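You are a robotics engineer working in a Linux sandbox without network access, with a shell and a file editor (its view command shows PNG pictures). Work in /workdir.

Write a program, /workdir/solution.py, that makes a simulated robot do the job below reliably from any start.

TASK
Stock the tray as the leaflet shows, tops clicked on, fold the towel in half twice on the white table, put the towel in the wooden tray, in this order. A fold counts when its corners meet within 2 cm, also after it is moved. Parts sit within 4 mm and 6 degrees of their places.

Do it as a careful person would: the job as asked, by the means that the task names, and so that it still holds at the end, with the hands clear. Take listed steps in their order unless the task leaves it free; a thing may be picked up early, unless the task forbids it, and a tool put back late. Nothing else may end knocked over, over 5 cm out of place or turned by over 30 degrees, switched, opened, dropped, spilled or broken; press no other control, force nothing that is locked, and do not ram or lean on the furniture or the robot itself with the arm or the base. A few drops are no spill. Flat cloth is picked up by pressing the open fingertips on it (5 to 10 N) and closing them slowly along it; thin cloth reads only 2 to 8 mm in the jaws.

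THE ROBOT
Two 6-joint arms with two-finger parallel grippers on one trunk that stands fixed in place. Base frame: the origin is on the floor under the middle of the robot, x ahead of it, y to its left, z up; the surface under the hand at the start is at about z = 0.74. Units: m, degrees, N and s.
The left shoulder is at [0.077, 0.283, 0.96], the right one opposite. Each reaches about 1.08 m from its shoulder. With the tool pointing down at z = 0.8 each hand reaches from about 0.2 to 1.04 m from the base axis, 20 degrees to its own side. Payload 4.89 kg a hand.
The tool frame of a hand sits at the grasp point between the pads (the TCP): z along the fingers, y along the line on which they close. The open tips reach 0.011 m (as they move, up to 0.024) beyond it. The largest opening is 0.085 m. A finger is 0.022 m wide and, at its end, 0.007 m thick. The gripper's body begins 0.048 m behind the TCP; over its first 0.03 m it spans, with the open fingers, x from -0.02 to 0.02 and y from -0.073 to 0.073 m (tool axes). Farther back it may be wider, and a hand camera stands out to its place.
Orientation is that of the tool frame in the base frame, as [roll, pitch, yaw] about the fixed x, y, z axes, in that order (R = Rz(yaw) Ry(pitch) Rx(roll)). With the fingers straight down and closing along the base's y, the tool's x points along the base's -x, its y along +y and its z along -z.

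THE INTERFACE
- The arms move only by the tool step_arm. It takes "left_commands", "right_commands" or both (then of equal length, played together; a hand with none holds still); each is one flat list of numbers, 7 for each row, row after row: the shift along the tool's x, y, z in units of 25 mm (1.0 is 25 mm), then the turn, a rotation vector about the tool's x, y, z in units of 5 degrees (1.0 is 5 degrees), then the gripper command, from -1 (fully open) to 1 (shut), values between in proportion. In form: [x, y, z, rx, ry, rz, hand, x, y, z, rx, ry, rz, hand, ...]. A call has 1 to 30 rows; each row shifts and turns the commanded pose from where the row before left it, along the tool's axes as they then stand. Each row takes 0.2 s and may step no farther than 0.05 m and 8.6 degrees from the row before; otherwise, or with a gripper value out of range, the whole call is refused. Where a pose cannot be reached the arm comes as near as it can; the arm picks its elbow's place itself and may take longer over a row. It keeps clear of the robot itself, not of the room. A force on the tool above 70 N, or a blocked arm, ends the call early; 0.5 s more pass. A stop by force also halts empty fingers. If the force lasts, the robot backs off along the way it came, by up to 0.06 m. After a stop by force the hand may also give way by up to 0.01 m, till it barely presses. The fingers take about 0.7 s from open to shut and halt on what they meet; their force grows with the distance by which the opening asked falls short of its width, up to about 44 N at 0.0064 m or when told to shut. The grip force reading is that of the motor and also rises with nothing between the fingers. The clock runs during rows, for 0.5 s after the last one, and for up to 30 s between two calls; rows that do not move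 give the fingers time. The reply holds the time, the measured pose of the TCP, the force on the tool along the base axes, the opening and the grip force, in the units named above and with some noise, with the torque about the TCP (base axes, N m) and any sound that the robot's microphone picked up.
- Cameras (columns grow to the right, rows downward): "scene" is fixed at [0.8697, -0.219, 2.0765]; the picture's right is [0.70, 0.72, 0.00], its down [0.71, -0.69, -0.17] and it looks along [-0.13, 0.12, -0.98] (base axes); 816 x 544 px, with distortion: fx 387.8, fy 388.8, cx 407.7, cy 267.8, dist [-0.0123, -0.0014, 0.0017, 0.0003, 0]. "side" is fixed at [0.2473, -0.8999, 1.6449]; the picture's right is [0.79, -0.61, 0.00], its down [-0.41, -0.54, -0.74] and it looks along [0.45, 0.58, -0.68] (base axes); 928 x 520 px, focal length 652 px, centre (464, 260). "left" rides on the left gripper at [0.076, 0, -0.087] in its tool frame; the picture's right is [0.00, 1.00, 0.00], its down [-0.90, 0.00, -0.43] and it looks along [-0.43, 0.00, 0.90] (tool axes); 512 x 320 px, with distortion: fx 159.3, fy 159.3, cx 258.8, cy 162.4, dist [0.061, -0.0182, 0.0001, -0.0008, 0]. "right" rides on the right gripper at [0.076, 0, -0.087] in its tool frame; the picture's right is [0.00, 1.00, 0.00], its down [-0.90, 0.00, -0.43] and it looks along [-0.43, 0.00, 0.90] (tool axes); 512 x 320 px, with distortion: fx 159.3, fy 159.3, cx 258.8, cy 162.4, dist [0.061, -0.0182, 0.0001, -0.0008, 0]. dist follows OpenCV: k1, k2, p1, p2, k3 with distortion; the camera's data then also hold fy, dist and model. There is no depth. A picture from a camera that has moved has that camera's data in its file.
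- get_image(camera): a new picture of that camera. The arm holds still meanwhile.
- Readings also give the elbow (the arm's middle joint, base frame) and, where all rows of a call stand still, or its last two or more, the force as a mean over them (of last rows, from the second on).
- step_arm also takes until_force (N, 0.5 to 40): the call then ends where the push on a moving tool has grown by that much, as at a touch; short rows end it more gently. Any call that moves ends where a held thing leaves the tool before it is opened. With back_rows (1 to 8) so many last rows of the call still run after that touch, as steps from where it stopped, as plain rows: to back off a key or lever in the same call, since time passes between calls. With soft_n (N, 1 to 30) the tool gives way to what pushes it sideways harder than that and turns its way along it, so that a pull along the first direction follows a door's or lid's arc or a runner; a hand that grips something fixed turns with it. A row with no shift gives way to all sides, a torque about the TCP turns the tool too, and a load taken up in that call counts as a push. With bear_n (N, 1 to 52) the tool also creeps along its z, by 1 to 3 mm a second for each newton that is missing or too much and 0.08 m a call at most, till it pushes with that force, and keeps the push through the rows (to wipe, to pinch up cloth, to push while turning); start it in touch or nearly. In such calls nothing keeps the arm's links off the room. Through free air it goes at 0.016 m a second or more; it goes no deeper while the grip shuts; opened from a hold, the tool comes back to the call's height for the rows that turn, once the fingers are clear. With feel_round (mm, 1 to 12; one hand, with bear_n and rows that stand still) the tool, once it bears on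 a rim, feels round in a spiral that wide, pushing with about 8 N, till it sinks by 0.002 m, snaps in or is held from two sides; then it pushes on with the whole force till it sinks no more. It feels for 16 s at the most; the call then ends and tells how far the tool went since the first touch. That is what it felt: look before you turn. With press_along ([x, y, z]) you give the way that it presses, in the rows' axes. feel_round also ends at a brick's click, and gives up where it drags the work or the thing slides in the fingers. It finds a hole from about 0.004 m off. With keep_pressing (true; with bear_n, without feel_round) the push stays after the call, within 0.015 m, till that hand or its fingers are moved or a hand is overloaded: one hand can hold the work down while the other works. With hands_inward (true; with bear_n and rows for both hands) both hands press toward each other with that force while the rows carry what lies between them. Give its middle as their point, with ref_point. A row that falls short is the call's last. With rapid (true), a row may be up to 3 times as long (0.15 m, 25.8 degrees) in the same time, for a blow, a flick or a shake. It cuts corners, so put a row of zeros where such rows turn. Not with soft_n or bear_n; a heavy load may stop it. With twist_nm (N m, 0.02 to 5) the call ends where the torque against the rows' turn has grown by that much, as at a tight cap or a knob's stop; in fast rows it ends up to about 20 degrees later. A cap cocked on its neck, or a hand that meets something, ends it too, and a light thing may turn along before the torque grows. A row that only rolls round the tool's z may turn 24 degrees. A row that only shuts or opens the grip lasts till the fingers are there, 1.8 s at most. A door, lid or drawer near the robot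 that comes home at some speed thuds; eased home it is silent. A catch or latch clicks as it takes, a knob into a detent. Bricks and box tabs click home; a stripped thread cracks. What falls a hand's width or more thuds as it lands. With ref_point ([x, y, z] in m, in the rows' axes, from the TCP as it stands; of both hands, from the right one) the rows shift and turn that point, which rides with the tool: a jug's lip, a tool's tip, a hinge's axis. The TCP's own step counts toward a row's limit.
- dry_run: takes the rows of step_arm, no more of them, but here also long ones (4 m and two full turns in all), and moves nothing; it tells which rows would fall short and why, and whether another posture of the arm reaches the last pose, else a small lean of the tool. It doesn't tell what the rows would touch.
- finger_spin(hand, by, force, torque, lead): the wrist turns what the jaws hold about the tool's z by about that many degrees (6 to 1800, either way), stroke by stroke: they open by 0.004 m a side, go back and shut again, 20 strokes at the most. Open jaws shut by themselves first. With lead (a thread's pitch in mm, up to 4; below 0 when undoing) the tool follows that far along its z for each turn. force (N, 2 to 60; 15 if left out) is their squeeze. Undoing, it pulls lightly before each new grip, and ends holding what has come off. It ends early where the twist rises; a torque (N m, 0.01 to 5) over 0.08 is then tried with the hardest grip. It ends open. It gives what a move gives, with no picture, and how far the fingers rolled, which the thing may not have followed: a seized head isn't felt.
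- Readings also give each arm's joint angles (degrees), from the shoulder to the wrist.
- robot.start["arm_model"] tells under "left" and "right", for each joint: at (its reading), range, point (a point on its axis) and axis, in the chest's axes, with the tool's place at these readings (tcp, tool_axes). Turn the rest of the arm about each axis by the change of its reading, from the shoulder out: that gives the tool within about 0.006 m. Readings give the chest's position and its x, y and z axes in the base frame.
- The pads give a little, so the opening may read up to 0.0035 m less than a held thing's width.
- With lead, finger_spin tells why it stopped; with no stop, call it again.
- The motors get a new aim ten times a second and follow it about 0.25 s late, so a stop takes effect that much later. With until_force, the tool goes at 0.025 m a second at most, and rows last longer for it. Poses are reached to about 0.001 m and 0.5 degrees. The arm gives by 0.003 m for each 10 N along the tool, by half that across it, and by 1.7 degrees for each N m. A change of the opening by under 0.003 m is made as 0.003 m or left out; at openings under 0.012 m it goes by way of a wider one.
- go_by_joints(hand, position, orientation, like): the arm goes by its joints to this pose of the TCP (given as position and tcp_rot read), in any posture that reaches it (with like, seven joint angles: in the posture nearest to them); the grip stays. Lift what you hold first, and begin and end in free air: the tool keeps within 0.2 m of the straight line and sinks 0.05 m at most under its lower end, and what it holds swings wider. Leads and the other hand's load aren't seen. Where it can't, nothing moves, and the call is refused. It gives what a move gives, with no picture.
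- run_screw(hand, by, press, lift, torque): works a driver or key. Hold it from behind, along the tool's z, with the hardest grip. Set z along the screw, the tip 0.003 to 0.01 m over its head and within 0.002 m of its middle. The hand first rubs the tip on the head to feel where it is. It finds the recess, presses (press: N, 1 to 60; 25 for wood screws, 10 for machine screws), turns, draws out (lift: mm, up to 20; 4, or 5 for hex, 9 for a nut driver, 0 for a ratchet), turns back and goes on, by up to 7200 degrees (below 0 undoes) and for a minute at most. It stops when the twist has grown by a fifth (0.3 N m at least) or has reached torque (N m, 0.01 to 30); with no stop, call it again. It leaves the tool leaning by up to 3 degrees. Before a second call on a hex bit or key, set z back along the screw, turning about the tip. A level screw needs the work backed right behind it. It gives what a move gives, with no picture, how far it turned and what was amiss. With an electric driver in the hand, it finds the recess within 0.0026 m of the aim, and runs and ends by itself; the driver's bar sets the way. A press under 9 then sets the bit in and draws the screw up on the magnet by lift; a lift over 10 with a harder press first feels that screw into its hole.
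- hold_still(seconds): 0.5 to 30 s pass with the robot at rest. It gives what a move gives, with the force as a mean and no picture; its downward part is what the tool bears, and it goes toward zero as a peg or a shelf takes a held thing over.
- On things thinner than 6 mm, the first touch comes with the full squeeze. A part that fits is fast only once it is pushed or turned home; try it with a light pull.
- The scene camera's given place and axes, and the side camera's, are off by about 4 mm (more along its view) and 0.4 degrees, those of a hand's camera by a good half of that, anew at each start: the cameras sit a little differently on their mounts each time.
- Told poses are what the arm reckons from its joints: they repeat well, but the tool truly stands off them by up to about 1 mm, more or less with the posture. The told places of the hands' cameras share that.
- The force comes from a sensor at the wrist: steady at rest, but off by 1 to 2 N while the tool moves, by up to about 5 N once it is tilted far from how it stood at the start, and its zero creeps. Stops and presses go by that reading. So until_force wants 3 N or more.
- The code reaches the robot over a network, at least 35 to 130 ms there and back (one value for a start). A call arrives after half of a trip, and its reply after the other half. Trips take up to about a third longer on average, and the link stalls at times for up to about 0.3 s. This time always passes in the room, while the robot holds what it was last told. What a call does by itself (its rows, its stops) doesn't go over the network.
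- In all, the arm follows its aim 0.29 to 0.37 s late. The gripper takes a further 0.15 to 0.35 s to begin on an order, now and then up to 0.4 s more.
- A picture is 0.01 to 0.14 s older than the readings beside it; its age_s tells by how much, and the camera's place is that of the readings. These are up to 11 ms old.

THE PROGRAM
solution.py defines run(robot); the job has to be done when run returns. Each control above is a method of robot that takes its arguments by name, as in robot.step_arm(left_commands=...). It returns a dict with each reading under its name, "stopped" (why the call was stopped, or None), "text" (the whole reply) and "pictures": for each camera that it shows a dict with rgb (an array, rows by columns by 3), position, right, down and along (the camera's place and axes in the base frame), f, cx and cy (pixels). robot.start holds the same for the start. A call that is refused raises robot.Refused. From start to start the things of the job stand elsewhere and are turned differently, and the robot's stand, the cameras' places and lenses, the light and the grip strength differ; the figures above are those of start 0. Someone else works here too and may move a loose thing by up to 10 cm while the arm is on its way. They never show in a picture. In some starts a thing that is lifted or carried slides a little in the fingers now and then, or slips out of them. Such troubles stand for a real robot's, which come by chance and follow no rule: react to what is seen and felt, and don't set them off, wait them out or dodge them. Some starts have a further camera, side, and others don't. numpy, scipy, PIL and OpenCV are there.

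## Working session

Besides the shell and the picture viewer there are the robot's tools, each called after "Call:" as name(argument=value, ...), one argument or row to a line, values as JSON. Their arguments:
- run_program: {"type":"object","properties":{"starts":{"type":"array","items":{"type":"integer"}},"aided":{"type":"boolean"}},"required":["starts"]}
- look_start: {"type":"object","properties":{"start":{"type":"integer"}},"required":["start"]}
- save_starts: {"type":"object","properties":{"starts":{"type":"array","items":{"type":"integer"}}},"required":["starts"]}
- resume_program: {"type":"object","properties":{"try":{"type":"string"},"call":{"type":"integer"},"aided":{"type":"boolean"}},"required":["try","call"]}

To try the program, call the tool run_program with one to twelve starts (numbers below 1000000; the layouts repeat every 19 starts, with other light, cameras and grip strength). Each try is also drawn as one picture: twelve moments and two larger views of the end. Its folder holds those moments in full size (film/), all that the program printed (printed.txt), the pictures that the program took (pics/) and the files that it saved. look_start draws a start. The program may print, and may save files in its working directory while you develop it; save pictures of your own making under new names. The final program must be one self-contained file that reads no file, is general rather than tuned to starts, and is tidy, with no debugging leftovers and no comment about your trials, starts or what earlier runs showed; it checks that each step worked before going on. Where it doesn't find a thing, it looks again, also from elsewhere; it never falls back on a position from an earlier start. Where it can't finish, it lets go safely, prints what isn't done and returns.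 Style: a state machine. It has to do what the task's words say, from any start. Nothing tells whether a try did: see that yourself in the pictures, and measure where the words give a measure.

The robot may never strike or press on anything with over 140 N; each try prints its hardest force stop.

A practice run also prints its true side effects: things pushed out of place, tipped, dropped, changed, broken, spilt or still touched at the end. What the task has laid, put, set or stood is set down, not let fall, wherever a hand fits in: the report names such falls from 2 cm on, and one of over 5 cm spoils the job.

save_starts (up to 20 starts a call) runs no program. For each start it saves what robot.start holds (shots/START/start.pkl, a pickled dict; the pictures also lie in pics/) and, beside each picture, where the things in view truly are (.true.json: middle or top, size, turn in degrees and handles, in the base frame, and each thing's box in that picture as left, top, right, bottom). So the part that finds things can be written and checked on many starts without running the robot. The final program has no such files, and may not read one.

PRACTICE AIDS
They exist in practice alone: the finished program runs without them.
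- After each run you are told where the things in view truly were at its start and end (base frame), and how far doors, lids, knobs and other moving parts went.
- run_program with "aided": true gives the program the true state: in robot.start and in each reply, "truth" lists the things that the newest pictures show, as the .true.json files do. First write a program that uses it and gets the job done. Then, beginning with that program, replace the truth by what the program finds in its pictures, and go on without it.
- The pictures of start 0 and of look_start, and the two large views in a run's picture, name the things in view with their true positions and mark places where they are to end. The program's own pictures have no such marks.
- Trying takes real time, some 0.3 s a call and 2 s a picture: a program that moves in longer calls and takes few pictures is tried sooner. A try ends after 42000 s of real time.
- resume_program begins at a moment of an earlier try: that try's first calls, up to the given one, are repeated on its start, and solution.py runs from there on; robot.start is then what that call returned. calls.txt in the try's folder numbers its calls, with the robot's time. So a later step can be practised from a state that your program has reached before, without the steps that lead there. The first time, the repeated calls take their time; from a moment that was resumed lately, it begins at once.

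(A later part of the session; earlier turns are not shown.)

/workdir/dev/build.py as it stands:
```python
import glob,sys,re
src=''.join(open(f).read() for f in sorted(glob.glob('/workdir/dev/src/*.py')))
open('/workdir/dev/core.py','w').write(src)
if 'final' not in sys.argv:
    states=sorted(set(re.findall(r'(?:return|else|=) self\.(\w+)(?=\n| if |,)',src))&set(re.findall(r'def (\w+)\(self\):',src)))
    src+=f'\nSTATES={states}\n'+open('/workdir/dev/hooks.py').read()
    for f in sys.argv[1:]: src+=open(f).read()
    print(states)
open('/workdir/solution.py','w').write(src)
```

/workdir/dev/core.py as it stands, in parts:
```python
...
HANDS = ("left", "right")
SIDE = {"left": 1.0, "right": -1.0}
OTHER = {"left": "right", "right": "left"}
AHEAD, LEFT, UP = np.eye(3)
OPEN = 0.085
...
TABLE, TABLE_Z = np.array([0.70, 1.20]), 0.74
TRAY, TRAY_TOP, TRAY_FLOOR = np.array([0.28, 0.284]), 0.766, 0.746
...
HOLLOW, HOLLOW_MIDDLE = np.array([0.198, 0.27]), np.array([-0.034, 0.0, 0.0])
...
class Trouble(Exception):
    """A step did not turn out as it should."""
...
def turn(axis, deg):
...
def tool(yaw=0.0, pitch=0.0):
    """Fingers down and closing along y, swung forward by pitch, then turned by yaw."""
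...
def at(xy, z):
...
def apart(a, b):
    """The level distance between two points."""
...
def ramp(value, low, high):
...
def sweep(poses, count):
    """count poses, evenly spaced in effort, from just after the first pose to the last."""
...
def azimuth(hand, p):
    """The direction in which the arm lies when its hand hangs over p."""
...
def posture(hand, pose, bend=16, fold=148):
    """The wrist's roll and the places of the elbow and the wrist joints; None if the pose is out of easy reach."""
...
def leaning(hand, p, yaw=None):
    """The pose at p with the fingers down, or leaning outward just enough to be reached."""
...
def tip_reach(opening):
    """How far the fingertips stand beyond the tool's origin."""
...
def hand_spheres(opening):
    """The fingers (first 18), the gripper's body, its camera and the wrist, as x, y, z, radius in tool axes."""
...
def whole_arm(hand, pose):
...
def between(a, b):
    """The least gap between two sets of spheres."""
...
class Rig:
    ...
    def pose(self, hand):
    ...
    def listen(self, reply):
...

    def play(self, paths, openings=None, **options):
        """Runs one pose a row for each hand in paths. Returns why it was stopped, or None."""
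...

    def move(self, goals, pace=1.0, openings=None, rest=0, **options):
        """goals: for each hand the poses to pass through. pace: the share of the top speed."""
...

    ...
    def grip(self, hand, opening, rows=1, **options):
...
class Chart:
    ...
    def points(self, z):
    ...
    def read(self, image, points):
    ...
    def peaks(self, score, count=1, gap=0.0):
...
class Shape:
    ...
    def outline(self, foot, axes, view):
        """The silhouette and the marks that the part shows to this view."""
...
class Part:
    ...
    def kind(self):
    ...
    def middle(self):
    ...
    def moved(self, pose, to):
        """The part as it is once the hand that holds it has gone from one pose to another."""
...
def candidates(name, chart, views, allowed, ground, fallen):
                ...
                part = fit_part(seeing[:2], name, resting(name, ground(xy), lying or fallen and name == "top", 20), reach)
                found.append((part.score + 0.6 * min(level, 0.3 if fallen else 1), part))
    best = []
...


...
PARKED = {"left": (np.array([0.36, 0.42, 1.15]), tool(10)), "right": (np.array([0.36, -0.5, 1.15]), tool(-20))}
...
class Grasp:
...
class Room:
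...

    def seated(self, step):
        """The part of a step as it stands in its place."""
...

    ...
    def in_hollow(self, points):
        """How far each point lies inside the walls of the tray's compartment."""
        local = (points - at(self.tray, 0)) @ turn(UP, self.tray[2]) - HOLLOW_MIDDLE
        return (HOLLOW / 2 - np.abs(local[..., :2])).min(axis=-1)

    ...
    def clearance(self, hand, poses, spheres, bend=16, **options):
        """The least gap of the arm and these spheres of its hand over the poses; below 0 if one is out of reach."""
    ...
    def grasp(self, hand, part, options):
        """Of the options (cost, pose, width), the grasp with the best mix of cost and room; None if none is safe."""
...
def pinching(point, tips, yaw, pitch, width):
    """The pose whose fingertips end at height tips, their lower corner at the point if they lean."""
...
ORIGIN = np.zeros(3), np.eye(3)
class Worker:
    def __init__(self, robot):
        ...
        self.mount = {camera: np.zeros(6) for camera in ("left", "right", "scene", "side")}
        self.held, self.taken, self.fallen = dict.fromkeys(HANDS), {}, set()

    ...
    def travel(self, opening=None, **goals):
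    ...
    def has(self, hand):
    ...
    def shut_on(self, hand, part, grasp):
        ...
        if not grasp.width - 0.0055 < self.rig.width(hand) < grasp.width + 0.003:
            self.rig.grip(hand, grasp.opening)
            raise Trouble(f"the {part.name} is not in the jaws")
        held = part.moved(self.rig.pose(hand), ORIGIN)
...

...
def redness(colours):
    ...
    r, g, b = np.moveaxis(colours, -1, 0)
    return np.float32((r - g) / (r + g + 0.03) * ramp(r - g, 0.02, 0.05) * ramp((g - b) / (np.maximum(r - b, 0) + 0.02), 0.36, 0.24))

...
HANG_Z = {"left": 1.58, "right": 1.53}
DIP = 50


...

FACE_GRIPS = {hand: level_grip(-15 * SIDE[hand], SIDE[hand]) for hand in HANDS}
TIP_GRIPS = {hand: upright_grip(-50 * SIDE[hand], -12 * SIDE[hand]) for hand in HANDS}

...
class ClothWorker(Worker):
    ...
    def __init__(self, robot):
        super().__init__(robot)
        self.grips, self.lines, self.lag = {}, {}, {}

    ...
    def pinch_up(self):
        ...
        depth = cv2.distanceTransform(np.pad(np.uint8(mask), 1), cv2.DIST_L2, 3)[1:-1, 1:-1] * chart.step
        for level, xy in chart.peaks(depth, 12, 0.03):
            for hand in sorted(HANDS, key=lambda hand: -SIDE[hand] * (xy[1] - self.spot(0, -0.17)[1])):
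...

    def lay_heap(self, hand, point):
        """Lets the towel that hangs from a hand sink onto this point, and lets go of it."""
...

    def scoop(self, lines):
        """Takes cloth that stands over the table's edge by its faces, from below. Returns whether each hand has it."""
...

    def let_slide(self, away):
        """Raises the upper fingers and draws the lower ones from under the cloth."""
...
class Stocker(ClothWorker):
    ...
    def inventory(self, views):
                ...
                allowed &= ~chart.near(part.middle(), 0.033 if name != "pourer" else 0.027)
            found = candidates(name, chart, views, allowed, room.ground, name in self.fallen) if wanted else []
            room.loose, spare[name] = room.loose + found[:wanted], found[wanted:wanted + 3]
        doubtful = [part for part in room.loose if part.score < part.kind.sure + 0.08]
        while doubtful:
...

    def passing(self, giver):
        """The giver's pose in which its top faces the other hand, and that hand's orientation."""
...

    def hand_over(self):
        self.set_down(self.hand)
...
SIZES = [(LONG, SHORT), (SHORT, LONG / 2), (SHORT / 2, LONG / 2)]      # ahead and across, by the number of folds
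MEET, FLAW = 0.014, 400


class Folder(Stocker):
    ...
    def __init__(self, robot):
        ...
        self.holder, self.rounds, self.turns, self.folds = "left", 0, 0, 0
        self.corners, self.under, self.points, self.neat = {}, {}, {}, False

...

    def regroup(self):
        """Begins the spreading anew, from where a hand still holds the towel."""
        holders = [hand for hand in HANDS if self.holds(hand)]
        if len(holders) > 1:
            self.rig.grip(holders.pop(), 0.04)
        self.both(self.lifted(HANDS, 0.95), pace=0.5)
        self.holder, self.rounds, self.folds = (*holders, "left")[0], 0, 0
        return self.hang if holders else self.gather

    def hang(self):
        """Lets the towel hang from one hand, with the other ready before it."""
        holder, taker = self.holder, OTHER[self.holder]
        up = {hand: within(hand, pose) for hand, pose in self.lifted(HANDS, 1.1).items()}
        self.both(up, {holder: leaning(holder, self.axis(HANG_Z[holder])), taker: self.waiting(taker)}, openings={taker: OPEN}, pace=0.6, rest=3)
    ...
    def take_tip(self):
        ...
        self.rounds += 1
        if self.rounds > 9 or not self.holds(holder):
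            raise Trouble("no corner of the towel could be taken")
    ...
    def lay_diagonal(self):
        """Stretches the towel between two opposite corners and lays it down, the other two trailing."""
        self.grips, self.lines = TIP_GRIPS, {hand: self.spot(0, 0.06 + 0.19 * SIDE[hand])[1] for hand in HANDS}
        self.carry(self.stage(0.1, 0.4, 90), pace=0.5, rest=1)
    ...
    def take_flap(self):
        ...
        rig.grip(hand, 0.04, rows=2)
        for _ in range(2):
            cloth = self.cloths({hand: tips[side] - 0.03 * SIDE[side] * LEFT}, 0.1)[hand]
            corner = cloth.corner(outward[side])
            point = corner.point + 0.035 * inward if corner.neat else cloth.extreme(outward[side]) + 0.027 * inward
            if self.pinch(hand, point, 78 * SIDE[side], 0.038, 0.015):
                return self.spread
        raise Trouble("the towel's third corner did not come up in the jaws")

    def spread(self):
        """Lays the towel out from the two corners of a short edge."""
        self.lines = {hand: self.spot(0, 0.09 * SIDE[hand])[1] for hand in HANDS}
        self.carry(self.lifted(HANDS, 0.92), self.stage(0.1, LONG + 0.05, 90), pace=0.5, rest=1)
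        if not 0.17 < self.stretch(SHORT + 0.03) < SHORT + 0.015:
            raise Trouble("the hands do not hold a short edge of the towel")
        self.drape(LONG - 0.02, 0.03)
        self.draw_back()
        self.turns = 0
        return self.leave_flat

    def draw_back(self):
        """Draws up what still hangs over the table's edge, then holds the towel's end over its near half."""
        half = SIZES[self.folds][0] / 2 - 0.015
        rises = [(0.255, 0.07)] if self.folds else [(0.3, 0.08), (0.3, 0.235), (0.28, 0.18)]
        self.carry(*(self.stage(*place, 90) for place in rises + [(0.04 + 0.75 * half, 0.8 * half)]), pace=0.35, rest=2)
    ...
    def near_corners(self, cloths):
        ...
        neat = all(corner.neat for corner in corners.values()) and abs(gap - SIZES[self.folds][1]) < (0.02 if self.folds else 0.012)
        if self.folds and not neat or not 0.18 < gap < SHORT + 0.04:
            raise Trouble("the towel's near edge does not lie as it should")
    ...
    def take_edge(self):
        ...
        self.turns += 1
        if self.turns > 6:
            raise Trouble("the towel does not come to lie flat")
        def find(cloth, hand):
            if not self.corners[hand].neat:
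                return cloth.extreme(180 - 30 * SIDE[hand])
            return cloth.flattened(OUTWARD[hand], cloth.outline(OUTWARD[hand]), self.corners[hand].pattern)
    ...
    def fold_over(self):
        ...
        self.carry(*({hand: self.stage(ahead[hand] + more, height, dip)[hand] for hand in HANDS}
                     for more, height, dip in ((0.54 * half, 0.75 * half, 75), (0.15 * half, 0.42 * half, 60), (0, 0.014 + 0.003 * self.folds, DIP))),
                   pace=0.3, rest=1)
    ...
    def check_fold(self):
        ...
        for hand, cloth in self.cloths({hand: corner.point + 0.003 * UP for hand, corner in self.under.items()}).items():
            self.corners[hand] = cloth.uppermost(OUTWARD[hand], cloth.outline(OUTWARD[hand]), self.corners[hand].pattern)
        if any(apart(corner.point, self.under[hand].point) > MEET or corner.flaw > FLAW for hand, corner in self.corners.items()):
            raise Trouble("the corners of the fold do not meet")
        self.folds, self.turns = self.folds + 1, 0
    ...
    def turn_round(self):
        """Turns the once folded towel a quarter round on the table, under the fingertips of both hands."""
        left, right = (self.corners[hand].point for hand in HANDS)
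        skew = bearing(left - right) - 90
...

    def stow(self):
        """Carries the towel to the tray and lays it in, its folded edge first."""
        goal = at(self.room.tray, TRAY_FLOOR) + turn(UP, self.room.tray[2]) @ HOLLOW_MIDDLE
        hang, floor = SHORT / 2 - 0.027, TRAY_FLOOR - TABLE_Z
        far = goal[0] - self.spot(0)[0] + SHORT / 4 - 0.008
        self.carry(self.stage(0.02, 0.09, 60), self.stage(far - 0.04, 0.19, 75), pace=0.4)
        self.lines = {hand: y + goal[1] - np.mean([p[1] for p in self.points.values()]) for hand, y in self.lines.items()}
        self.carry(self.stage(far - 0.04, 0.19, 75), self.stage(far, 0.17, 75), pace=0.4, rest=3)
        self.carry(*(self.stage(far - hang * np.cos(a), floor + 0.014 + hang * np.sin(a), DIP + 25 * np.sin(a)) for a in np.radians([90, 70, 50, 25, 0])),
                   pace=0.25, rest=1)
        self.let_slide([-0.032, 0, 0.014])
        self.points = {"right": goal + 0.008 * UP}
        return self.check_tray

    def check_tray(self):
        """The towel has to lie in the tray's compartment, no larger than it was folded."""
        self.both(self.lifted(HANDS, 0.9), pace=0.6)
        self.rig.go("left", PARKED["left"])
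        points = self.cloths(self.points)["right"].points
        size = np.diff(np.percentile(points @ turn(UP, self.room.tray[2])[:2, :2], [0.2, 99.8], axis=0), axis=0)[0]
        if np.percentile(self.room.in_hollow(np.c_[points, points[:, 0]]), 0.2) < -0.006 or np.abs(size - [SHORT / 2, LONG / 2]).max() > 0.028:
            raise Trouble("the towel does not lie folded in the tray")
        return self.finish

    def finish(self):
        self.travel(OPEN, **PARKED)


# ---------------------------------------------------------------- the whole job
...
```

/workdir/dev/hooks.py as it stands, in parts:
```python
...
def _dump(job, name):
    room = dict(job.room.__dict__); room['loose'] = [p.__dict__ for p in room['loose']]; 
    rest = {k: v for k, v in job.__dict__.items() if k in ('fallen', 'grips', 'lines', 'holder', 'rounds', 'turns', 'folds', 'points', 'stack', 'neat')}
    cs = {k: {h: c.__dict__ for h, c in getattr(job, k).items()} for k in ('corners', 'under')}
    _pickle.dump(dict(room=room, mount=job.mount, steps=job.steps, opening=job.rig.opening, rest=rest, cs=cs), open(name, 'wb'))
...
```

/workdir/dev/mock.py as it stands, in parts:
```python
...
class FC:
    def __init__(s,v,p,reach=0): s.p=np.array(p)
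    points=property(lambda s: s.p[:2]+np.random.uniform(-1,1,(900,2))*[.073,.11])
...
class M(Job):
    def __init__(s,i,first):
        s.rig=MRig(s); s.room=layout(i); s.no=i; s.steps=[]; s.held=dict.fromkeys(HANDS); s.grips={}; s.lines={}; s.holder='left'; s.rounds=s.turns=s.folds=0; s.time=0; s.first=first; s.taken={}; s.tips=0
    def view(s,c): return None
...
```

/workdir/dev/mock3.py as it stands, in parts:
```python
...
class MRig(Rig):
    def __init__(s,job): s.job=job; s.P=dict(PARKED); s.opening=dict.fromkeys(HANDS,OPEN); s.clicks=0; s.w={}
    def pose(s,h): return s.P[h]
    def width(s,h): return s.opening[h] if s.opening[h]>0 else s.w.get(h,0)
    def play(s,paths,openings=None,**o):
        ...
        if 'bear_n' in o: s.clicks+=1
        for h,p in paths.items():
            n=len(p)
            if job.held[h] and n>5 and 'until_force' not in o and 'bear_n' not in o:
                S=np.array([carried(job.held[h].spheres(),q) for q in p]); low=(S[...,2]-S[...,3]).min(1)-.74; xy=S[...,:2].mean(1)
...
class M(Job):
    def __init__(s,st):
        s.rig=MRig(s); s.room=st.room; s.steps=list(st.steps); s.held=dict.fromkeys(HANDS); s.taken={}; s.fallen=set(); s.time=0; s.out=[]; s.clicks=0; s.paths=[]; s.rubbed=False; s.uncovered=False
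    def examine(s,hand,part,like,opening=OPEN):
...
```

```bash
cd /workdir && cp -r dev/src dev/src_old7 && python - <<'E'
import sys; sys.path.insert(0,'dev'); from ed import *
# ---- rig
cut('a_geometry','    def play(self, paths','    def move(self, goals','''    def rows(self, hand, path, widths):
        return [[*R0.T @ (p - p0) / 0.025, *Rotation.from_matrix(R0.T @ R).as_rotvec(degrees=True) / 5, np.clip(1 - 2 * w / OPEN, -1, 1)]
                for (p0, R0), (p, R), w in zip([self.pose(hand)] + path, path, widths)]

    def reaches(self, stages):
        """Whether both open hands can go through these stages, each a pose for either hand."""
        rows = {hand: self.rows(hand, [stage[hand] for stage in stages], [OPEN] * len(stages)) for hand in HANDS}
        return "fall short" not in self.robot.dry_run(**{hand + "_commands": np.ravel(r).tolist() for hand, r in rows.items()})["text"]

    def play(self, paths, openings=None, **options):
        """Runs one pose a row for each hand in paths. Returns why it was stopped, or None."""
        widths = {hand: np.broadcast_to((openings or {}).get(hand, self.opening[hand]), len(path)) for hand, path in paths.items()}
        rows = {hand: self.rows(hand, path, widths[hand]) for hand, path in paths.items()}
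        for k in range(0, max(map(len, rows.values())), 30):
            commands = {hand + "_commands": np.ravel(r[k:k + 30]).tolist() for hand, r in rows.items()}
            self.reply = self.listen(self.robot.step_arm(**commands, **options))
            self.opening.update({hand: float(w[:k + 30][-1]) for hand, w in widths.items()})
            if self.reply["stopped"] or "out of reach" in self.reply["text"]:
                return self.reply["stopped"] or "out of reach"
        return None

''')
# ---- cloth worker
sub('g_clothworker','DIP = 50\n','')
sub('g_clothworker','FACE_GRIPS = {hand: level_grip(-15 * SIDE[hand], SIDE[hand]) for hand in HANDS}\n','')
sub('g_clothworker','self.grips, self.lines, self.lag = {}, {}, {}','self.grips, self.lines, self.lag, self.dip, self.pinches = {}, {}, {}, 50, 0')
cut('g_clothworker','        for level, xy in chart.peaks(depth, 12','    def lay_heap','''        self.pinches += 1
        for (level, xy), twist in product(chart.peaks(depth, 12, 0.03), ((-50, 0, 50)[self.pinches % 3], 0)):
            for hand in sorted(HANDS, key=lambda hand: -SIDE[hand] * (xy[1] - self.spot(0, -0.17)[1])):
                yaw, opening = azimuth(hand, xy) + twist, 0.07 if twist and level > 0.045 else 0.05
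                poses = [leaning(hand, at(xy, z), yaw) for z in (0.89, TRAY_TOP + 0.03)]
                if level > 0.02 and room.clearance(hand, poses, hand_spheres(opening), towel=False) > 0.005:
                    self.travel(**{hand: poses[0], OTHER[hand]: PARKED[OTHER[hand]]})
                    if not self.pinch(hand, xy, yaw, opening, 0.06):
                        raise Trouble("the towel did not come up in the jaws")
                    return hand
        raise Trouble("no place is seen at which the towel can be taken")

''')
cut('g_clothworker','    def scoop(self','    def let_slide','''    def approach(self, lines):
        """Chooses the flattest grips with which the hands get under the table's edge on these lines. Returns the stages that lead there."""
        self.lines, self.lag = lines, {}
        for self.dip, swing in product((50, 54, 58, 62), (15, 8, 0) if lines["left"] - lines["right"] > 0.22 else (15,)):
            self.grips = {hand: level_grip(-swing * SIDE[hand], SIDE[hand]) for hand in HANDS}
            stages = [self.lifted(HANDS, 0.86)] + [self.stage(ahead, height, self.dip + more, OPEN)
                                                   for ahead, height, more in ((-0.04, 0.07, 10), (-0.04, 0, 0), (-0.036, -0.033, 0))]
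            if self.rig.reaches(stages):
                return stages
        raise Trouble("the table's edge is out of reach")

    def scoop(self, lines):
        """Takes cloth that stands over the table's edge by its faces, from below. Returns whether each hand has it."""
        stages, face = self.approach(lines), -0.005

        def stage(ahead, height, opening=OPEN):
            return self.stage(ahead, height, self.dip, opening)

        if self.both(*stages[:3], openings=dict.fromkeys(HANDS, OPEN), rest=1) or self.both(stages[3], stage(face - 0.008, -0.033), pace=0.3):
            raise Trouble("the hands did not get under the table's edge")
        if self.both(stage(face, -0.033), pace=0.05, until_force=4):
            face -= 0.006
            self.both(stage(face, -0.033))
        self.both(stage(face, 0.009), stage(0.005, 0.011), pace=0.15)
        widths = np.r_[np.linspace(OPEN, 0, 8)[1:], 0, 0]
        self.rig.play({hand: [stage(0.005, 0.011, w)[hand] for w in widths] for hand in HANDS}, dict.fromkeys(HANDS, widths))
        return all(self.holds(hand) for hand in HANDS)

''')
# ---- towel
cut('i_towel','    def regroup(self)','    def hang(self)','''    def regroup(self):
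        """Begins the spreading anew, from where a hand still holds the towel unless that may be by several layers."""
        holders = [hand for hand in HANDS if self.holds(hand)]
        if len(holders) > 1:
            self.rig.grip(holders.pop(), 0.04)
        self.both(self.lifted(HANDS, 0.95), pace=0.5)
        if holders and (self.folds or self.rounds > ROUNDS):
            self.travel(**{OTHER[holders[0]]: PARKED[OTHER[holders[0]]]})
            self.lay_heap(holders.pop(), self.spot(0.2, 0.04))
        self.holder, self.rounds, self.folds, self.lag = (*holders, "left")[0], 0, 0, {}
        return self.hang if holders else self.gather

''')
sub('i_towel','MEET, FLAW = 0.014, 400\n','MEET, FLAW = 0.014, 400\nROUNDS = 5      # reaches for a corner of the hanging towel, before it is laid down and taken anew\n')
sub('i_towel','self.rounds > 9 or','self.rounds > ROUNDS or')
sub('i_towel','''        self.grips, self.lines = TIP_GRIPS, {hand: self.spot(0, 0.06 + 0.19 * SIDE[hand])[1] for hand in HANDS}''',
 '''        self.grips, self.lines, self.lag = TIP_GRIPS, {hand: self.spot(0, 0.06 + 0.19 * SIDE[hand])[1] for hand in HANDS}, {}''')
sub('i_towel','''        for _ in range(2):
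            cloth = self.cloths({hand: tips[side]''','''        for opening in (0.038, 0.05):
            cloth = self.cloths({hand: tips[side]''')
sub('i_towel','''            point = corner.point + 0.035 * inward if corner.neat else cloth.extreme(outward[side]) + 0.027 * inward
            if self.pinch(hand, point, 78 * SIDE[side], 0.038, 0.015):
                return self.spread''','''            point = (corner.point + 0.008 * inward if corner.neat else cloth.extreme(outward[side])) + 0.71 * opening * inward
            if self.pinch(hand, point, 78 * SIDE[side], opening, 0.015):
                self.holder = side
                return self.spread''')
cut('i_towel','    def spread(self)','    def draw_back','''    def spread(self):
        """Lays the towel out from the two corners of a short edge; the hand that has its corner by the very tip lags behind."""
        self.lines = {hand: self.spot(0, 0.08 * SIDE[hand] + 0.035 * SIDE[self.holder])[1] for hand in HANDS}
        self.lag = {self.holder: 0.06}
        self.carry(self.lifted(HANDS, 0.92), self.stage(0.1, LONG + 0.09, 90), pace=0.5, rest=1)
        if not 0.16 < self.stretch(SHORT + 0.03) < SHORT + 0.015:
            raise Trouble("the hands do not hold a short edge of the towel")
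        self.drape(LONG + 0.01, 0.03)
        self.draw_back()
        self.turns = 0
        return self.leave_flat

''')
sub('i_towel','[(0.3, 0.08), (0.3, 0.235), (0.28, 0.18)]','[(0.3, 0.08), (0.31, 0.265), (0.28, 0.18)]')
sub('i_towel','if self.folds and not neat or not 0.18','if self.folds == 1 and not neat or not 0.18')
sub('i_towel','self.turns > 6','self.turns > 4')
sub('i_towel','''            if not self.corners[hand].neat:
                return cloth.extreme(180 - 30 * SIDE[hand])''','''            if not self.corners[hand].neat:
                return cloth.outline(OUTWARD[hand]) if self.folds else cloth.extreme(180 - 30 * SIDE[hand])''')
sub('i_towel','(0, 0.014 + 0.003 * self.folds, DIP))','(0, 0.014 + 0.003 * self.folds, self.dip))')
cut('i_towel','    def stow(self)','    def check_tray','''    def stow(self):
        """Carries the towel to the tray and lays it in, its folded edge first, then draws it straight."""
        goal = at(self.room.tray, TRAY_FLOOR) + turn(UP, self.room.tray[2]) @ HOLLOW_MIDDLE
        hang, floor = SHORT / 2 - 0.02, TRAY_FLOOR - TABLE_Z
        far = goal[0] - self.spot(0)[0] + HOLLOW[0] / 2 - 0.012
        self.carry(self.stage(0.02, 0.09, 60), self.stage(far - 0.05, 0.19, 75), pace=0.4)
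        self.lines = {hand: y + goal[1] - np.mean([p[1] for p in self.points.values()]) for hand, y in self.lines.items()}
        self.carry(self.stage(far - 0.05, 0.19, 75), self.stage(far, 0.17, 75), pace=0.4, rest=3)
        self.carry(*(self.stage(far - (hang + 0.016) * np.cos(a), floor + 0.014 + (hang - 0.014) * np.sin(a), 60 + 15 * np.sin(a))
                     for a in np.radians([90, 70, 50, 25, 0])), pace=0.25, rest=1)
        self.let_slide(-0.03 * AHEAD)
        self.points = {"right": goal + 0.008 * UP}
        return self.check_tray

''')
E
grep -n "DIP" dev/src/*
```

```text
(no output)
```

```bash
cd /workdir && cat dev/pv.py dev/crop.py dev/at.py; python - <<'E'
import sys; sys.path.insert(0,'dev')
from ld import *
v=view('017_start9',172)
cv2.imwrite('view/out.png',cv2.resize(v.rgb[...,::-1],None,fx=2,fy=2))
print(v.position, v.poses['right'][0], state(states('017_start9')[-1]).room.tray)
E
```

```text
"""pv.py run:viewnumber ... -> view/out.png montage of stored views"""
import sys,pickle,cv2,numpy as np
def get(run,k): return pickle.load(open(f'/workdir/runs/{run}/views/{int(k):03d}.pkl','rb'))
def mont(ims,labels,cols,scale=1,out='/workdir/view/out.png'):
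    h=max(i.shape[0] for i in ims); w=max(i.shape[1] for i in ims); rows=(len(ims)+cols-1)//cols
    M=np.zeros((rows*h,cols*w,3),np.uint8)
    for n,(i,l) in enumerate(zip(ims,labels)):
        i=np.ascontiguousarray(i).copy(); cv2.putText(i,str(l),(3,14),0,0.5,(0,255,255),1); r,c=divmod(n,cols); M[r*h:r*h+i.shape[0],c*w:c*w+i.shape[1]]=i
    if scale!=1: M=cv2.resize(M,None,fx=scale,fy=scale,interpolation=cv2.INTER_CUBIC if scale>1 else cv2.INTER_AREA)
    cv2.imwrite(out,M[...,::-1])
if __name__=='__main__':
    cols=int(sys.argv[1]); ims=[];ls=[]
    for a in sys.argv[2:]:
        run,ks=a.split(':')
        for k in ks.split(','):
            v=get(run,k); im=v['rgb']; ims.append(im[:230] if v['camera'] in('left','right') else cv2.resize(im,(512,int(512*im.shape[0]/im.shape[1])))); ls.append(f'{run[4:]} {k} {v["camera"]}')
    mont(ims,ls,cols)
"""crop.py cols size run:k,k ... -> view/out.png ; crops round the towel's true corners"""
import sys; sys.path.insert(0,'/workdir/dev')
from pv import *
import ld
cols=int(sys.argv[1]); S=int(sys.argv[2]); ims=[];ls=[]
for a in sys.argv[3:]:
    run,ks=a.split(':')
    for k in ks.split(','):
        v=ld.view(run,k); im=v.rgb.astype(np.uint8); t=[t for t in (v.truth or []) if t['name']=='towel']
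        px=None
        if t:
            px=v.project(np.array(t[0]['own_corners'])); q=np.clip(px,0,[im.shape[1],im.shape[0]]); (l,tp),(r,b)=q.min(0),q.max(0); cx,cy=(l+r)/2,(tp+b)/2; h=max(r-l,b-tp,120)/2*1.25
        else: cx,cy,h=im.shape[1]/2,im.shape[0]/2,im.shape[1]/2
        M=np.array([[S/2/h,0,S/2-cx*S/2/h],[0,S/2/h,S/2-cy*S/2/h]]); o=cv2.warpAffine(im,M,(S,S),flags=cv2.INTER_CUBIC)
        if px is not None:
            for i,p in enumerate(px@M[:,:2].T+M[:,2]): cv2.circle(o,tuple(int(x) for x in p),3,(0,255,0),1); cv2.putText(o,str(i),(int(p[0])+4,int(p[1])),0,.4,(0,255,0),1)
        ims.append(o); ls.append(f'{run[4:]} {k} {v.camera}')
mont(ims,ls,cols)
"""at.py cols mode run:call,call -> views just after these calls. mode: top (first two hand views, rectified), scene (last fixed view before, rectified), raw"""
import sys,re; sys.path.insert(0,'/workdir/dev')
from ld import *
import pv,os
def views_of(run): return [(int(m.group(1)),int(m.group(2)),m.group(3)) for m in re.finditer(r'\|c(\d+)\]\s+view (\d+) (\w+)',open(f'/workdir/runs/{run}/log.txt').read())]
def lane(run,ks,step=float(os.environ.get('STEP',.00125)),box=eval(os.environ.get('BOX','(-.04,.36,-.2,.2)'))):
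    J=state(states(run)[-1]); o=J.spot(0); vs=[view(run,k) for k in ks]
    ch=Chart(o[:2]+[box[0],box[2]],o[:2]+[box[1],box[3]],step); tot=0;W=1e-9
    for v in vs:
        col,seen=ch.draw(v,.743); w=(seen+1e-4)*(col.sum(2)>0)*np.exp(-(np.linalg.norm(ch.xy-v.position[:2],axis=-1)/.07)**2/4) if len(vs)>1 else np.ones_like(seen); tot=tot+col*w[...,None]; W=W+w[...,None]
    im=np.ascontiguousarray(np.uint8(np.clip(tot/W*200,0,255))[::-1,::-1])
    t=[t for v in vs for t in (v.truth or []) if t['name']=='towel' and 'own_corners' in t]
    for i,p in enumerate(np.array(t[0]['own_corners']) if t else []):
        q=((p[:2]-ch.low)/step); q=(int(im.shape[1]-1-q[1]),int(im.shape[0]-1-q[0])); cv2.circle(im,q,3,(0,160,0),1); cv2.putText(im,str(i),(q[0]+4,q[1]+(i-1)*6),0,.4,(0,160,0),1)
    return im
if __name__=='__main__':
    ims=[];ls=[];mode=sys.argv[2]
    for a in sys.argv[3:]:
        run,cs=a.split(':'); V=views_of(run)
        for c in map(int,cs.split(',')):
            hand=[k for cc,k,cam in V if cc>c and cam in HANDS][:2]; fixed=[k for cc,k,cam in V if cc<=c and cam not in HANDS][-1:]
            if mode=='raw':
                for k in hand: ims.append(view(run,k).rgb.astype(np.uint8)); ls.append(f'{run[4:]} c{c} v{k}')
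            else: ims.append(lane(run,hand if mode=='top' else fixed)); ls.append(f'{run[4:]} c{c}')
    pv.mont(ims,ls,int(sys.argv[1]))
[ 0.68895336 -0.36661597  1.02284445] [ 0.7618 -0.3658  0.9388] [ 0.71924098 -0.36518054 -0.06430881][ WARN:0@0.241] global loadsave.cpp:1063 imwrite_ Unsupported depth image for selected encoder is fallbacked to CV_8U.
```

View /workdir/view/out.png

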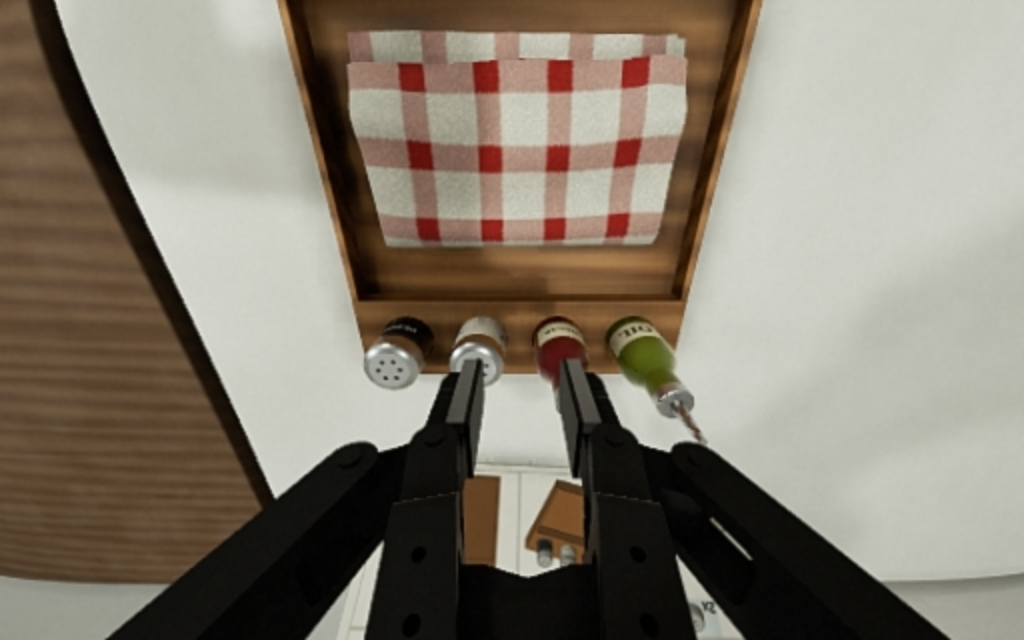

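```bash
cd /workdir && python - <<'E'
import sys; sys.path.insert(0,'dev'); from ed import *
sub('f_cloth','''    return np.float32((r - g) / (r + g + 0.03) * ramp(r - g, 0.02, 0.05) * ramp((g - b) / (np.maximum(r - b, 0) + 0.02), 0.36, 0.24))''',
'''    not_wood = ramp((g - b) / (np.maximum(r - b, 0) + 0.02), 0.36, 0.24) * ramp((g - b) / (r + g + 0.03), 0.12, 0.08) * ramp(r, 0.12, 0.2)
    return np.float32((r - g) / (r + g + 0.03) * ramp(r - g, 0.02, 0.05) * not_wood)''')
sub('i_towel','self.corners, self.under, self.points, self.neat = {}, {}, {}, False','self.corners, self.under, self.laid, self.points, self.neat = {}, {}, {}, {}, False')
sub('i_towel','''            self.corners[hand] = cloth.uppermost(''','''            self.laid[hand] = cloth.uppermost(''')
sub('i_towel','for hand, corner in self.corners.items()):\n            raise Trouble("the corners of','for hand, corner in self.laid.items()):\n            raise Trouble("the corners of')
sub('i_towel','left, right = (self.corners[hand].point for hand in HANDS)','left, right = (self.laid[hand].point for hand in HANDS)')
sub('i_towel','''        self.points = {"right": goal + 0.008 * UP}\n''','')
sub('i_towel','''        goal = at(self.room.tray, TRAY_FLOOR) + turn(UP, self.room.tray[2]) @ HOLLOW_MIDDLE
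        hang, floor = SHORT / 2 - 0.02, TRAY_FLOOR - TABLE_Z''','''        goal, hang, floor = self.room.hollow(), SHORT / 2 - 0.02, TRAY_FLOOR - TABLE_Z''')
sub('d_room','''    def seated(self, step):''','''    def hollow(self):
        return at(self.tray, TRAY_FLOOR) + turn(UP, self.tray[2]) @ HOLLOW_MIDDLE

    def seated(self, step):''')
sub('d_room','local = (points - at(self.tray, 0)) @ turn(UP, self.tray[2]) - HOLLOW_MIDDLE','local = (points - self.hollow()) @ turn(UP, self.tray[2])')
cut('i_towel','    def check_tray(self)','    def finish','''    def check_tray(self):
        """The towel has to lie in the tray's compartment, no larger than it was folded, its uppermost corners on the others."""
        self.both(self.lifted(HANDS, 0.9), pace=0.6)
        self.rig.go("left", PARKED["left"])
        cloth = self.cloths({"right": self.room.hollow() + [-0.04, 0, 0.008]})["right"]
        corners = {hand: cloth.outline(OUTWARD[hand]) for hand in HANDS}
        size = np.diff(np.percentile(cloth.points, [0.2, 99.8], axis=0), axis=0)[0]
        if np.percentile(self.room.in_hollow(cloth.points @ np.eye(2, 3)), 0.2) < -0.006 or np.abs(size - SIZES[2]).max() > 0.03:
            raise Trouble("the towel does not lie folded in the tray")
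        if any(apart(cloth.uppermost(OUTWARD[hand], p, self.laid[hand].pattern).point, p) > MEET for hand, p in corners.items()):
            raise Trouble("the towel's corners have come apart in the tray")
        return self.finish

''')
# ---- stocking
sub('c_parts','found.append((part.score + 0.6 * min(level, 0.3 if fallen else 1), part))','found.append((part.score + 0.6 * min(level, 0.3 if fallen else 1) - 0.15 * lying, part))')
sub('e_worker','self.held, self.taken, self.fallen = dict.fromkeys(HANDS), {}, set()','self.held, self.taken, self.fallen, self.missed = dict.fromkeys(HANDS), {}, set(), []')
sub('e_worker','''            self.rig.grip(hand, grasp.opening)
            raise''','''            self.missed.append(part.middle())
            self.rig.grip(hand, grasp.opening)
            raise''')
sub('h_stock','''if wanted else []
''','''if wanted else []
            found.sort(key=lambda part: sum(apart(part.middle(), place) < 0.02 for place in self.missed))
''')
cut('h_stock','    def passing(self','    def hand_over','''    def passing(self, giver, posts):
        """The giver's pose in which its top faces the other hand, and that hand's orientation; both are reached straight from their posts."""
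        held, taker, spheres = self.held[giver], OTHER[giver], hand_spheres(0.064)
        tilt = turn(LEFT, -np.degrees(np.arctan2(held.axes[0, 2], held.axes[2, 2])))
        for ahead, z, y, yaw, pitch, roll, sign in product((0.1, 0.05, 0.16), (1.02, 1.08, 1.14), (0.0, 0.1, -0.1), (65, 75, 55), (70, 50),
                                                           range(0, 360, 45), (1, -1)):
            axes, point = tool(-yaw * SIDE[giver], pitch) @ turn(UP, roll), at([max(self.spot(ahead)[0], 0.52), y], z)
            pose, R = (point - axes @ tilt @ held.foot, axes @ tilt), axes @ turn([1, sign, 0], 180)
            ways = {giver: [pose], taker: [(point - back * R[:, 2], R) for back in (0.1, 0.02)]}
            if all(posture(hand, way[-1], 22) for hand, way in ways.items()) \\
                    and all(self.room.clearance(hand, sweep([posts[hand]] + way, 24), spheres, 22) > 0.02 for hand, way in ways.items()):
                return pose, R
        raise Trouble("there is no room to pass the top on")

    def turn_over(self):
        """Passes a top that lay on its head to the other hand, which takes it the right way up."""
        rig, giver, taker = self.rig, self.hand, OTHER[self.hand]
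        posts = {hand: leaning(hand, self.spot(0.12, 0.26 * SIDE[hand] - 0.06, 0.28)) for hand in HANDS}
        pose, R = self.passing(giver, posts)
        part = self.held[giver].moved(ORIGIN, pose)
        width, tips = part.kind.width, part.kind.tips
        there, ready = ((part.point(tips) - (tip_reach(width) + back) * R[:, 2], R) for back in (0.0, 0.08))
        self.travel(**{giver: posts[giver]})
        self.follow({taker: self.way(taker, posts[taker])}, {taker: width + 0.022})
        self.follow({giver: [pose], taker: [ready]}, {})
        passed = not rig.go(taker, there, pace=0.15, until_force=6, rest=1) and self.has(giver)
        if passed:
            self.shut_on(taker, part, Grasp(pinching(part.foot, TABLE_Z + tips, azimuth(taker, posts[taker][0]), 0, width), width, width + 0.022))
            self.let_go(giver)
        self.follow({giver: [posts[giver]], taker: [ready, posts[taker]]}, {})
        if not passed:
            raise Trouble("the top could not be passed on")
        self.travel(**{giver: PARKED[giver]})
        self.hand = taker
        return self.hand_over

''')
E
sed -i "s/'points', 'stack', 'neat')}/'points', 'stack', 'neat', 'lag', 'dip', 'pinches', 'missed')}/; s/for k in ('corners', 'under')}/for k in ('corners', 'under', 'laid')}/" dev/hooks.py
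sed -i "s/s.tips=0$/s.tips=0; s.lag={}; s.dip=50; s.pinches=0; s.laid={}/; s/^    def pose(s,h): return s.P\[h\]$/    def pose(s,h): return s.P[h]\n    def reaches(s,stages): return all(posture(h,p,16,155) for st in stages for h,p in st.items()) and (s.job.dip>50 or s.job.room.table[0]>.8)/" dev/mock.py
sed -i "s/s.rubbed=False;/s.rubbed=False; s.missed=[];/" dev/mock3.py
python dev/build.py >/dev/null; python dev/mock3.py 017_start7 017_start0 017_start15 2>&1 | cut -c1-220 & python dev/mock.py 2>&1 | tail -50; wait
```

```text
Traceback (most recent call last):
  File "/workdir/dev/mock.py", line 75, in <module>
    try: t=go(i,first)
           ~~^^^^^^^^^
  File "/workdir/dev/mock.py", line 70, in go
    job.state=state.__name__; state=state()
                                    ~~~~~^^
  File "/workdir/dev/core.py", line 1843, in take_flap
    tips = {hand: cloth.extreme(outward[hand]) for hand, cloth in cloths.items() if cloth.there or not cloths[OTHER[hand]].there}
                                                                                    ^^^^^^^^^^^
AttributeError: 'FC' object has no attribute 'there'
start7 [-0.207, -0.262] choo fetc turn hand choo pick fit chec choo cpu 1 topL n35 h244/80 e57 g14 | topL n32 h256/249 e102 g106 | topR n35 h251/236 e118 g65 | topR n15 h244/122 e110 g40 | topR n24 h41/24 e140 g15
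start7 [0.05, 0.1] choo fetc turn hand choo pick fit chec choo cpu 1 topL n27 h244/91 e114 g15 | topL n32 h256/249 e102 g106 | topR n35 h251/236 e118 g65 | topR n15 h244/122 e110 g40 | topR n24 h41/24 e140 g15
start7 [-0.25, -0.35] choo fetc turn hand choo pick fit chec choo cpu 1 topL n38 h243/73 e57 g15 | topL n40 h256/250 e100 g182 | topR n40 h251/235 e116 g64 | topR n15 h244/122 e110 g40 | topR n24 h41/24 e140 g15
start0 [-0.207, -0.262] choo fetc turn hand choo pick fit chec choo cpu 3 topL n42 h251/68 e120 g14 | topL n44 h256/251 e122 g162 | topR n48 h251/236 e120 g81 | topR n15 h244/122 e110 g36 | topR n24 h41/23 e140 g15
start0 [-0.2, -0.05] choo fetc turn hand choo pick fit chec choo cpu 3 topL n34 h251/76 e120 g23 | topL n44 h256/251 e122 g162 | topR n48 h251/236 e120 g81 | topR n15 h244/122 e110 g36 | topR n24 h41/23 e140 g15
start0 [0.05, 0.1] choo fetc turn hand choo pick fit chec choo cpu 3 topL n25 h251/101 e120 g47 | topL n44 h256/251 e122 g162 | topR n48 h251/236 e120 g81 | topR n15 h244/122 e110 g36 | topR n24 h41/23 e140 g15
start0 [-0.25, -0.35] choo fetc turn hand choo pick fit chec choo cpu 2 topL n46 h244/61 e112 g15 | topL n38 h256/250 e115 g180 | topR n38 h251/236 e120 g55 | topR n15 h244/122 e110 g36 | topR n24 h41/23 e140 g15
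start15 [-0.207, -0.262] choo fetc turn hand choo pick fit chec choo cpu 1 topL n35 h244/77 e76 g15 | topL n32 h256/249 e102 g133 | topR n35 h251/236 e118 g66 | topR n16 h245/118 e110 g49 | topR n25 h41/23 e140 g14
start15 [-0.2, -0.05] choo fetc turn hand choo pick fit chec choo cpu 2 topL n24 h251/104 e80 g22 | topL n31 h256/252 e102 g176 | topR n35 h251/236 e118 g66 | topR n16 h245/118 e110 g49 | topR n25 h41/23 e140 g14
start15 [0.05, 0.1] choo fetc turn hand choo pick fit chec choo cpu 2 topL n36 h244/81 e114 g2 | topL n32 h256/249 e102 g133 | topR n35 h251/236 e118 g66 | topR n16 h245/118 e110 g49 | topR n25 h41/23 e140 g14
start15 [-0.25, -0.35] choo fetc turn hand choo pick fit chec choo cpu 1 topL n38 h243/71 e75 g15 | topL n49 h258/251 e96 g172 | topR n49 h251/235 e115 g60 | topR n16 h245/118 e110 g49 | topR n25 h41/23 e140 g14
```

```bash
cd /workdir && sed -i "s/^    def __init__(s,v,p,reach=0): s.p=np.array(p)/    there=True\n    def beyond(s,*a): return .02,.022\n    def __init__(s,v,p,reach=0): s.p=np.array(p)/" dev/mock.py && python - <<'E'
s=open('/workdir/dev/mock3.py').read()
s=s.replace("        for h,p in paths.items():\n            n=len(p)\n","""        if len(paths)==2: job.out.append('arms %.0f'%(1000*min(between(whole_arm('left',a),whole_arm('right',b)) for a,b in zip(paths['left'],paths['right']))))
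        for h,p in paths.items():\n            n=len(p)\n""")
open('/workdir/dev/mock3.py','w').write(s)
E
python dev/mock3.py 017_start7 017_start0 2>&1 | grep -o "arms [-0-9]*" | tr '\n' ' ' & python dev/mock.py 2>&1 | tail -50; wait
```

```text
arms 173 arms 147 arms 173 arms 147 arms 154 arms 134 arms 178 arms 151 arms 178 arms 151 arms 178 arms 151 arms 173 arms 141 0 left the towel does not lie folded in the tray
0 right the towel does not lie folded in the tray
1 left the towel does not lie folded in the tray
1 right the towel does not lie folded in the tray
3 left the towel does not lie folded in the tray
3 right the towel does not lie folded in the tray
7 left the towel does not lie folded in the tray
7 right the towel does not lie folded in the tray
8 left the table's edge is out of reach
8 right the table's edge is out of reach
16 left the towel does not lie folded in the tray
16 right the towel does not lie folded in the tray
17 left the table's edge is out of reach
17 right the table's edge is out of reach
18 left the towel does not lie folded in the tray
18 right the towel does not lie folded in the tray
Traceback (most recent call last):
  File "/workdir/dev/mock.py", line 79, in <module>
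    print('time',t)
                 ^
NameError: name 't' is not defined. Did you mean: 'at'?
```

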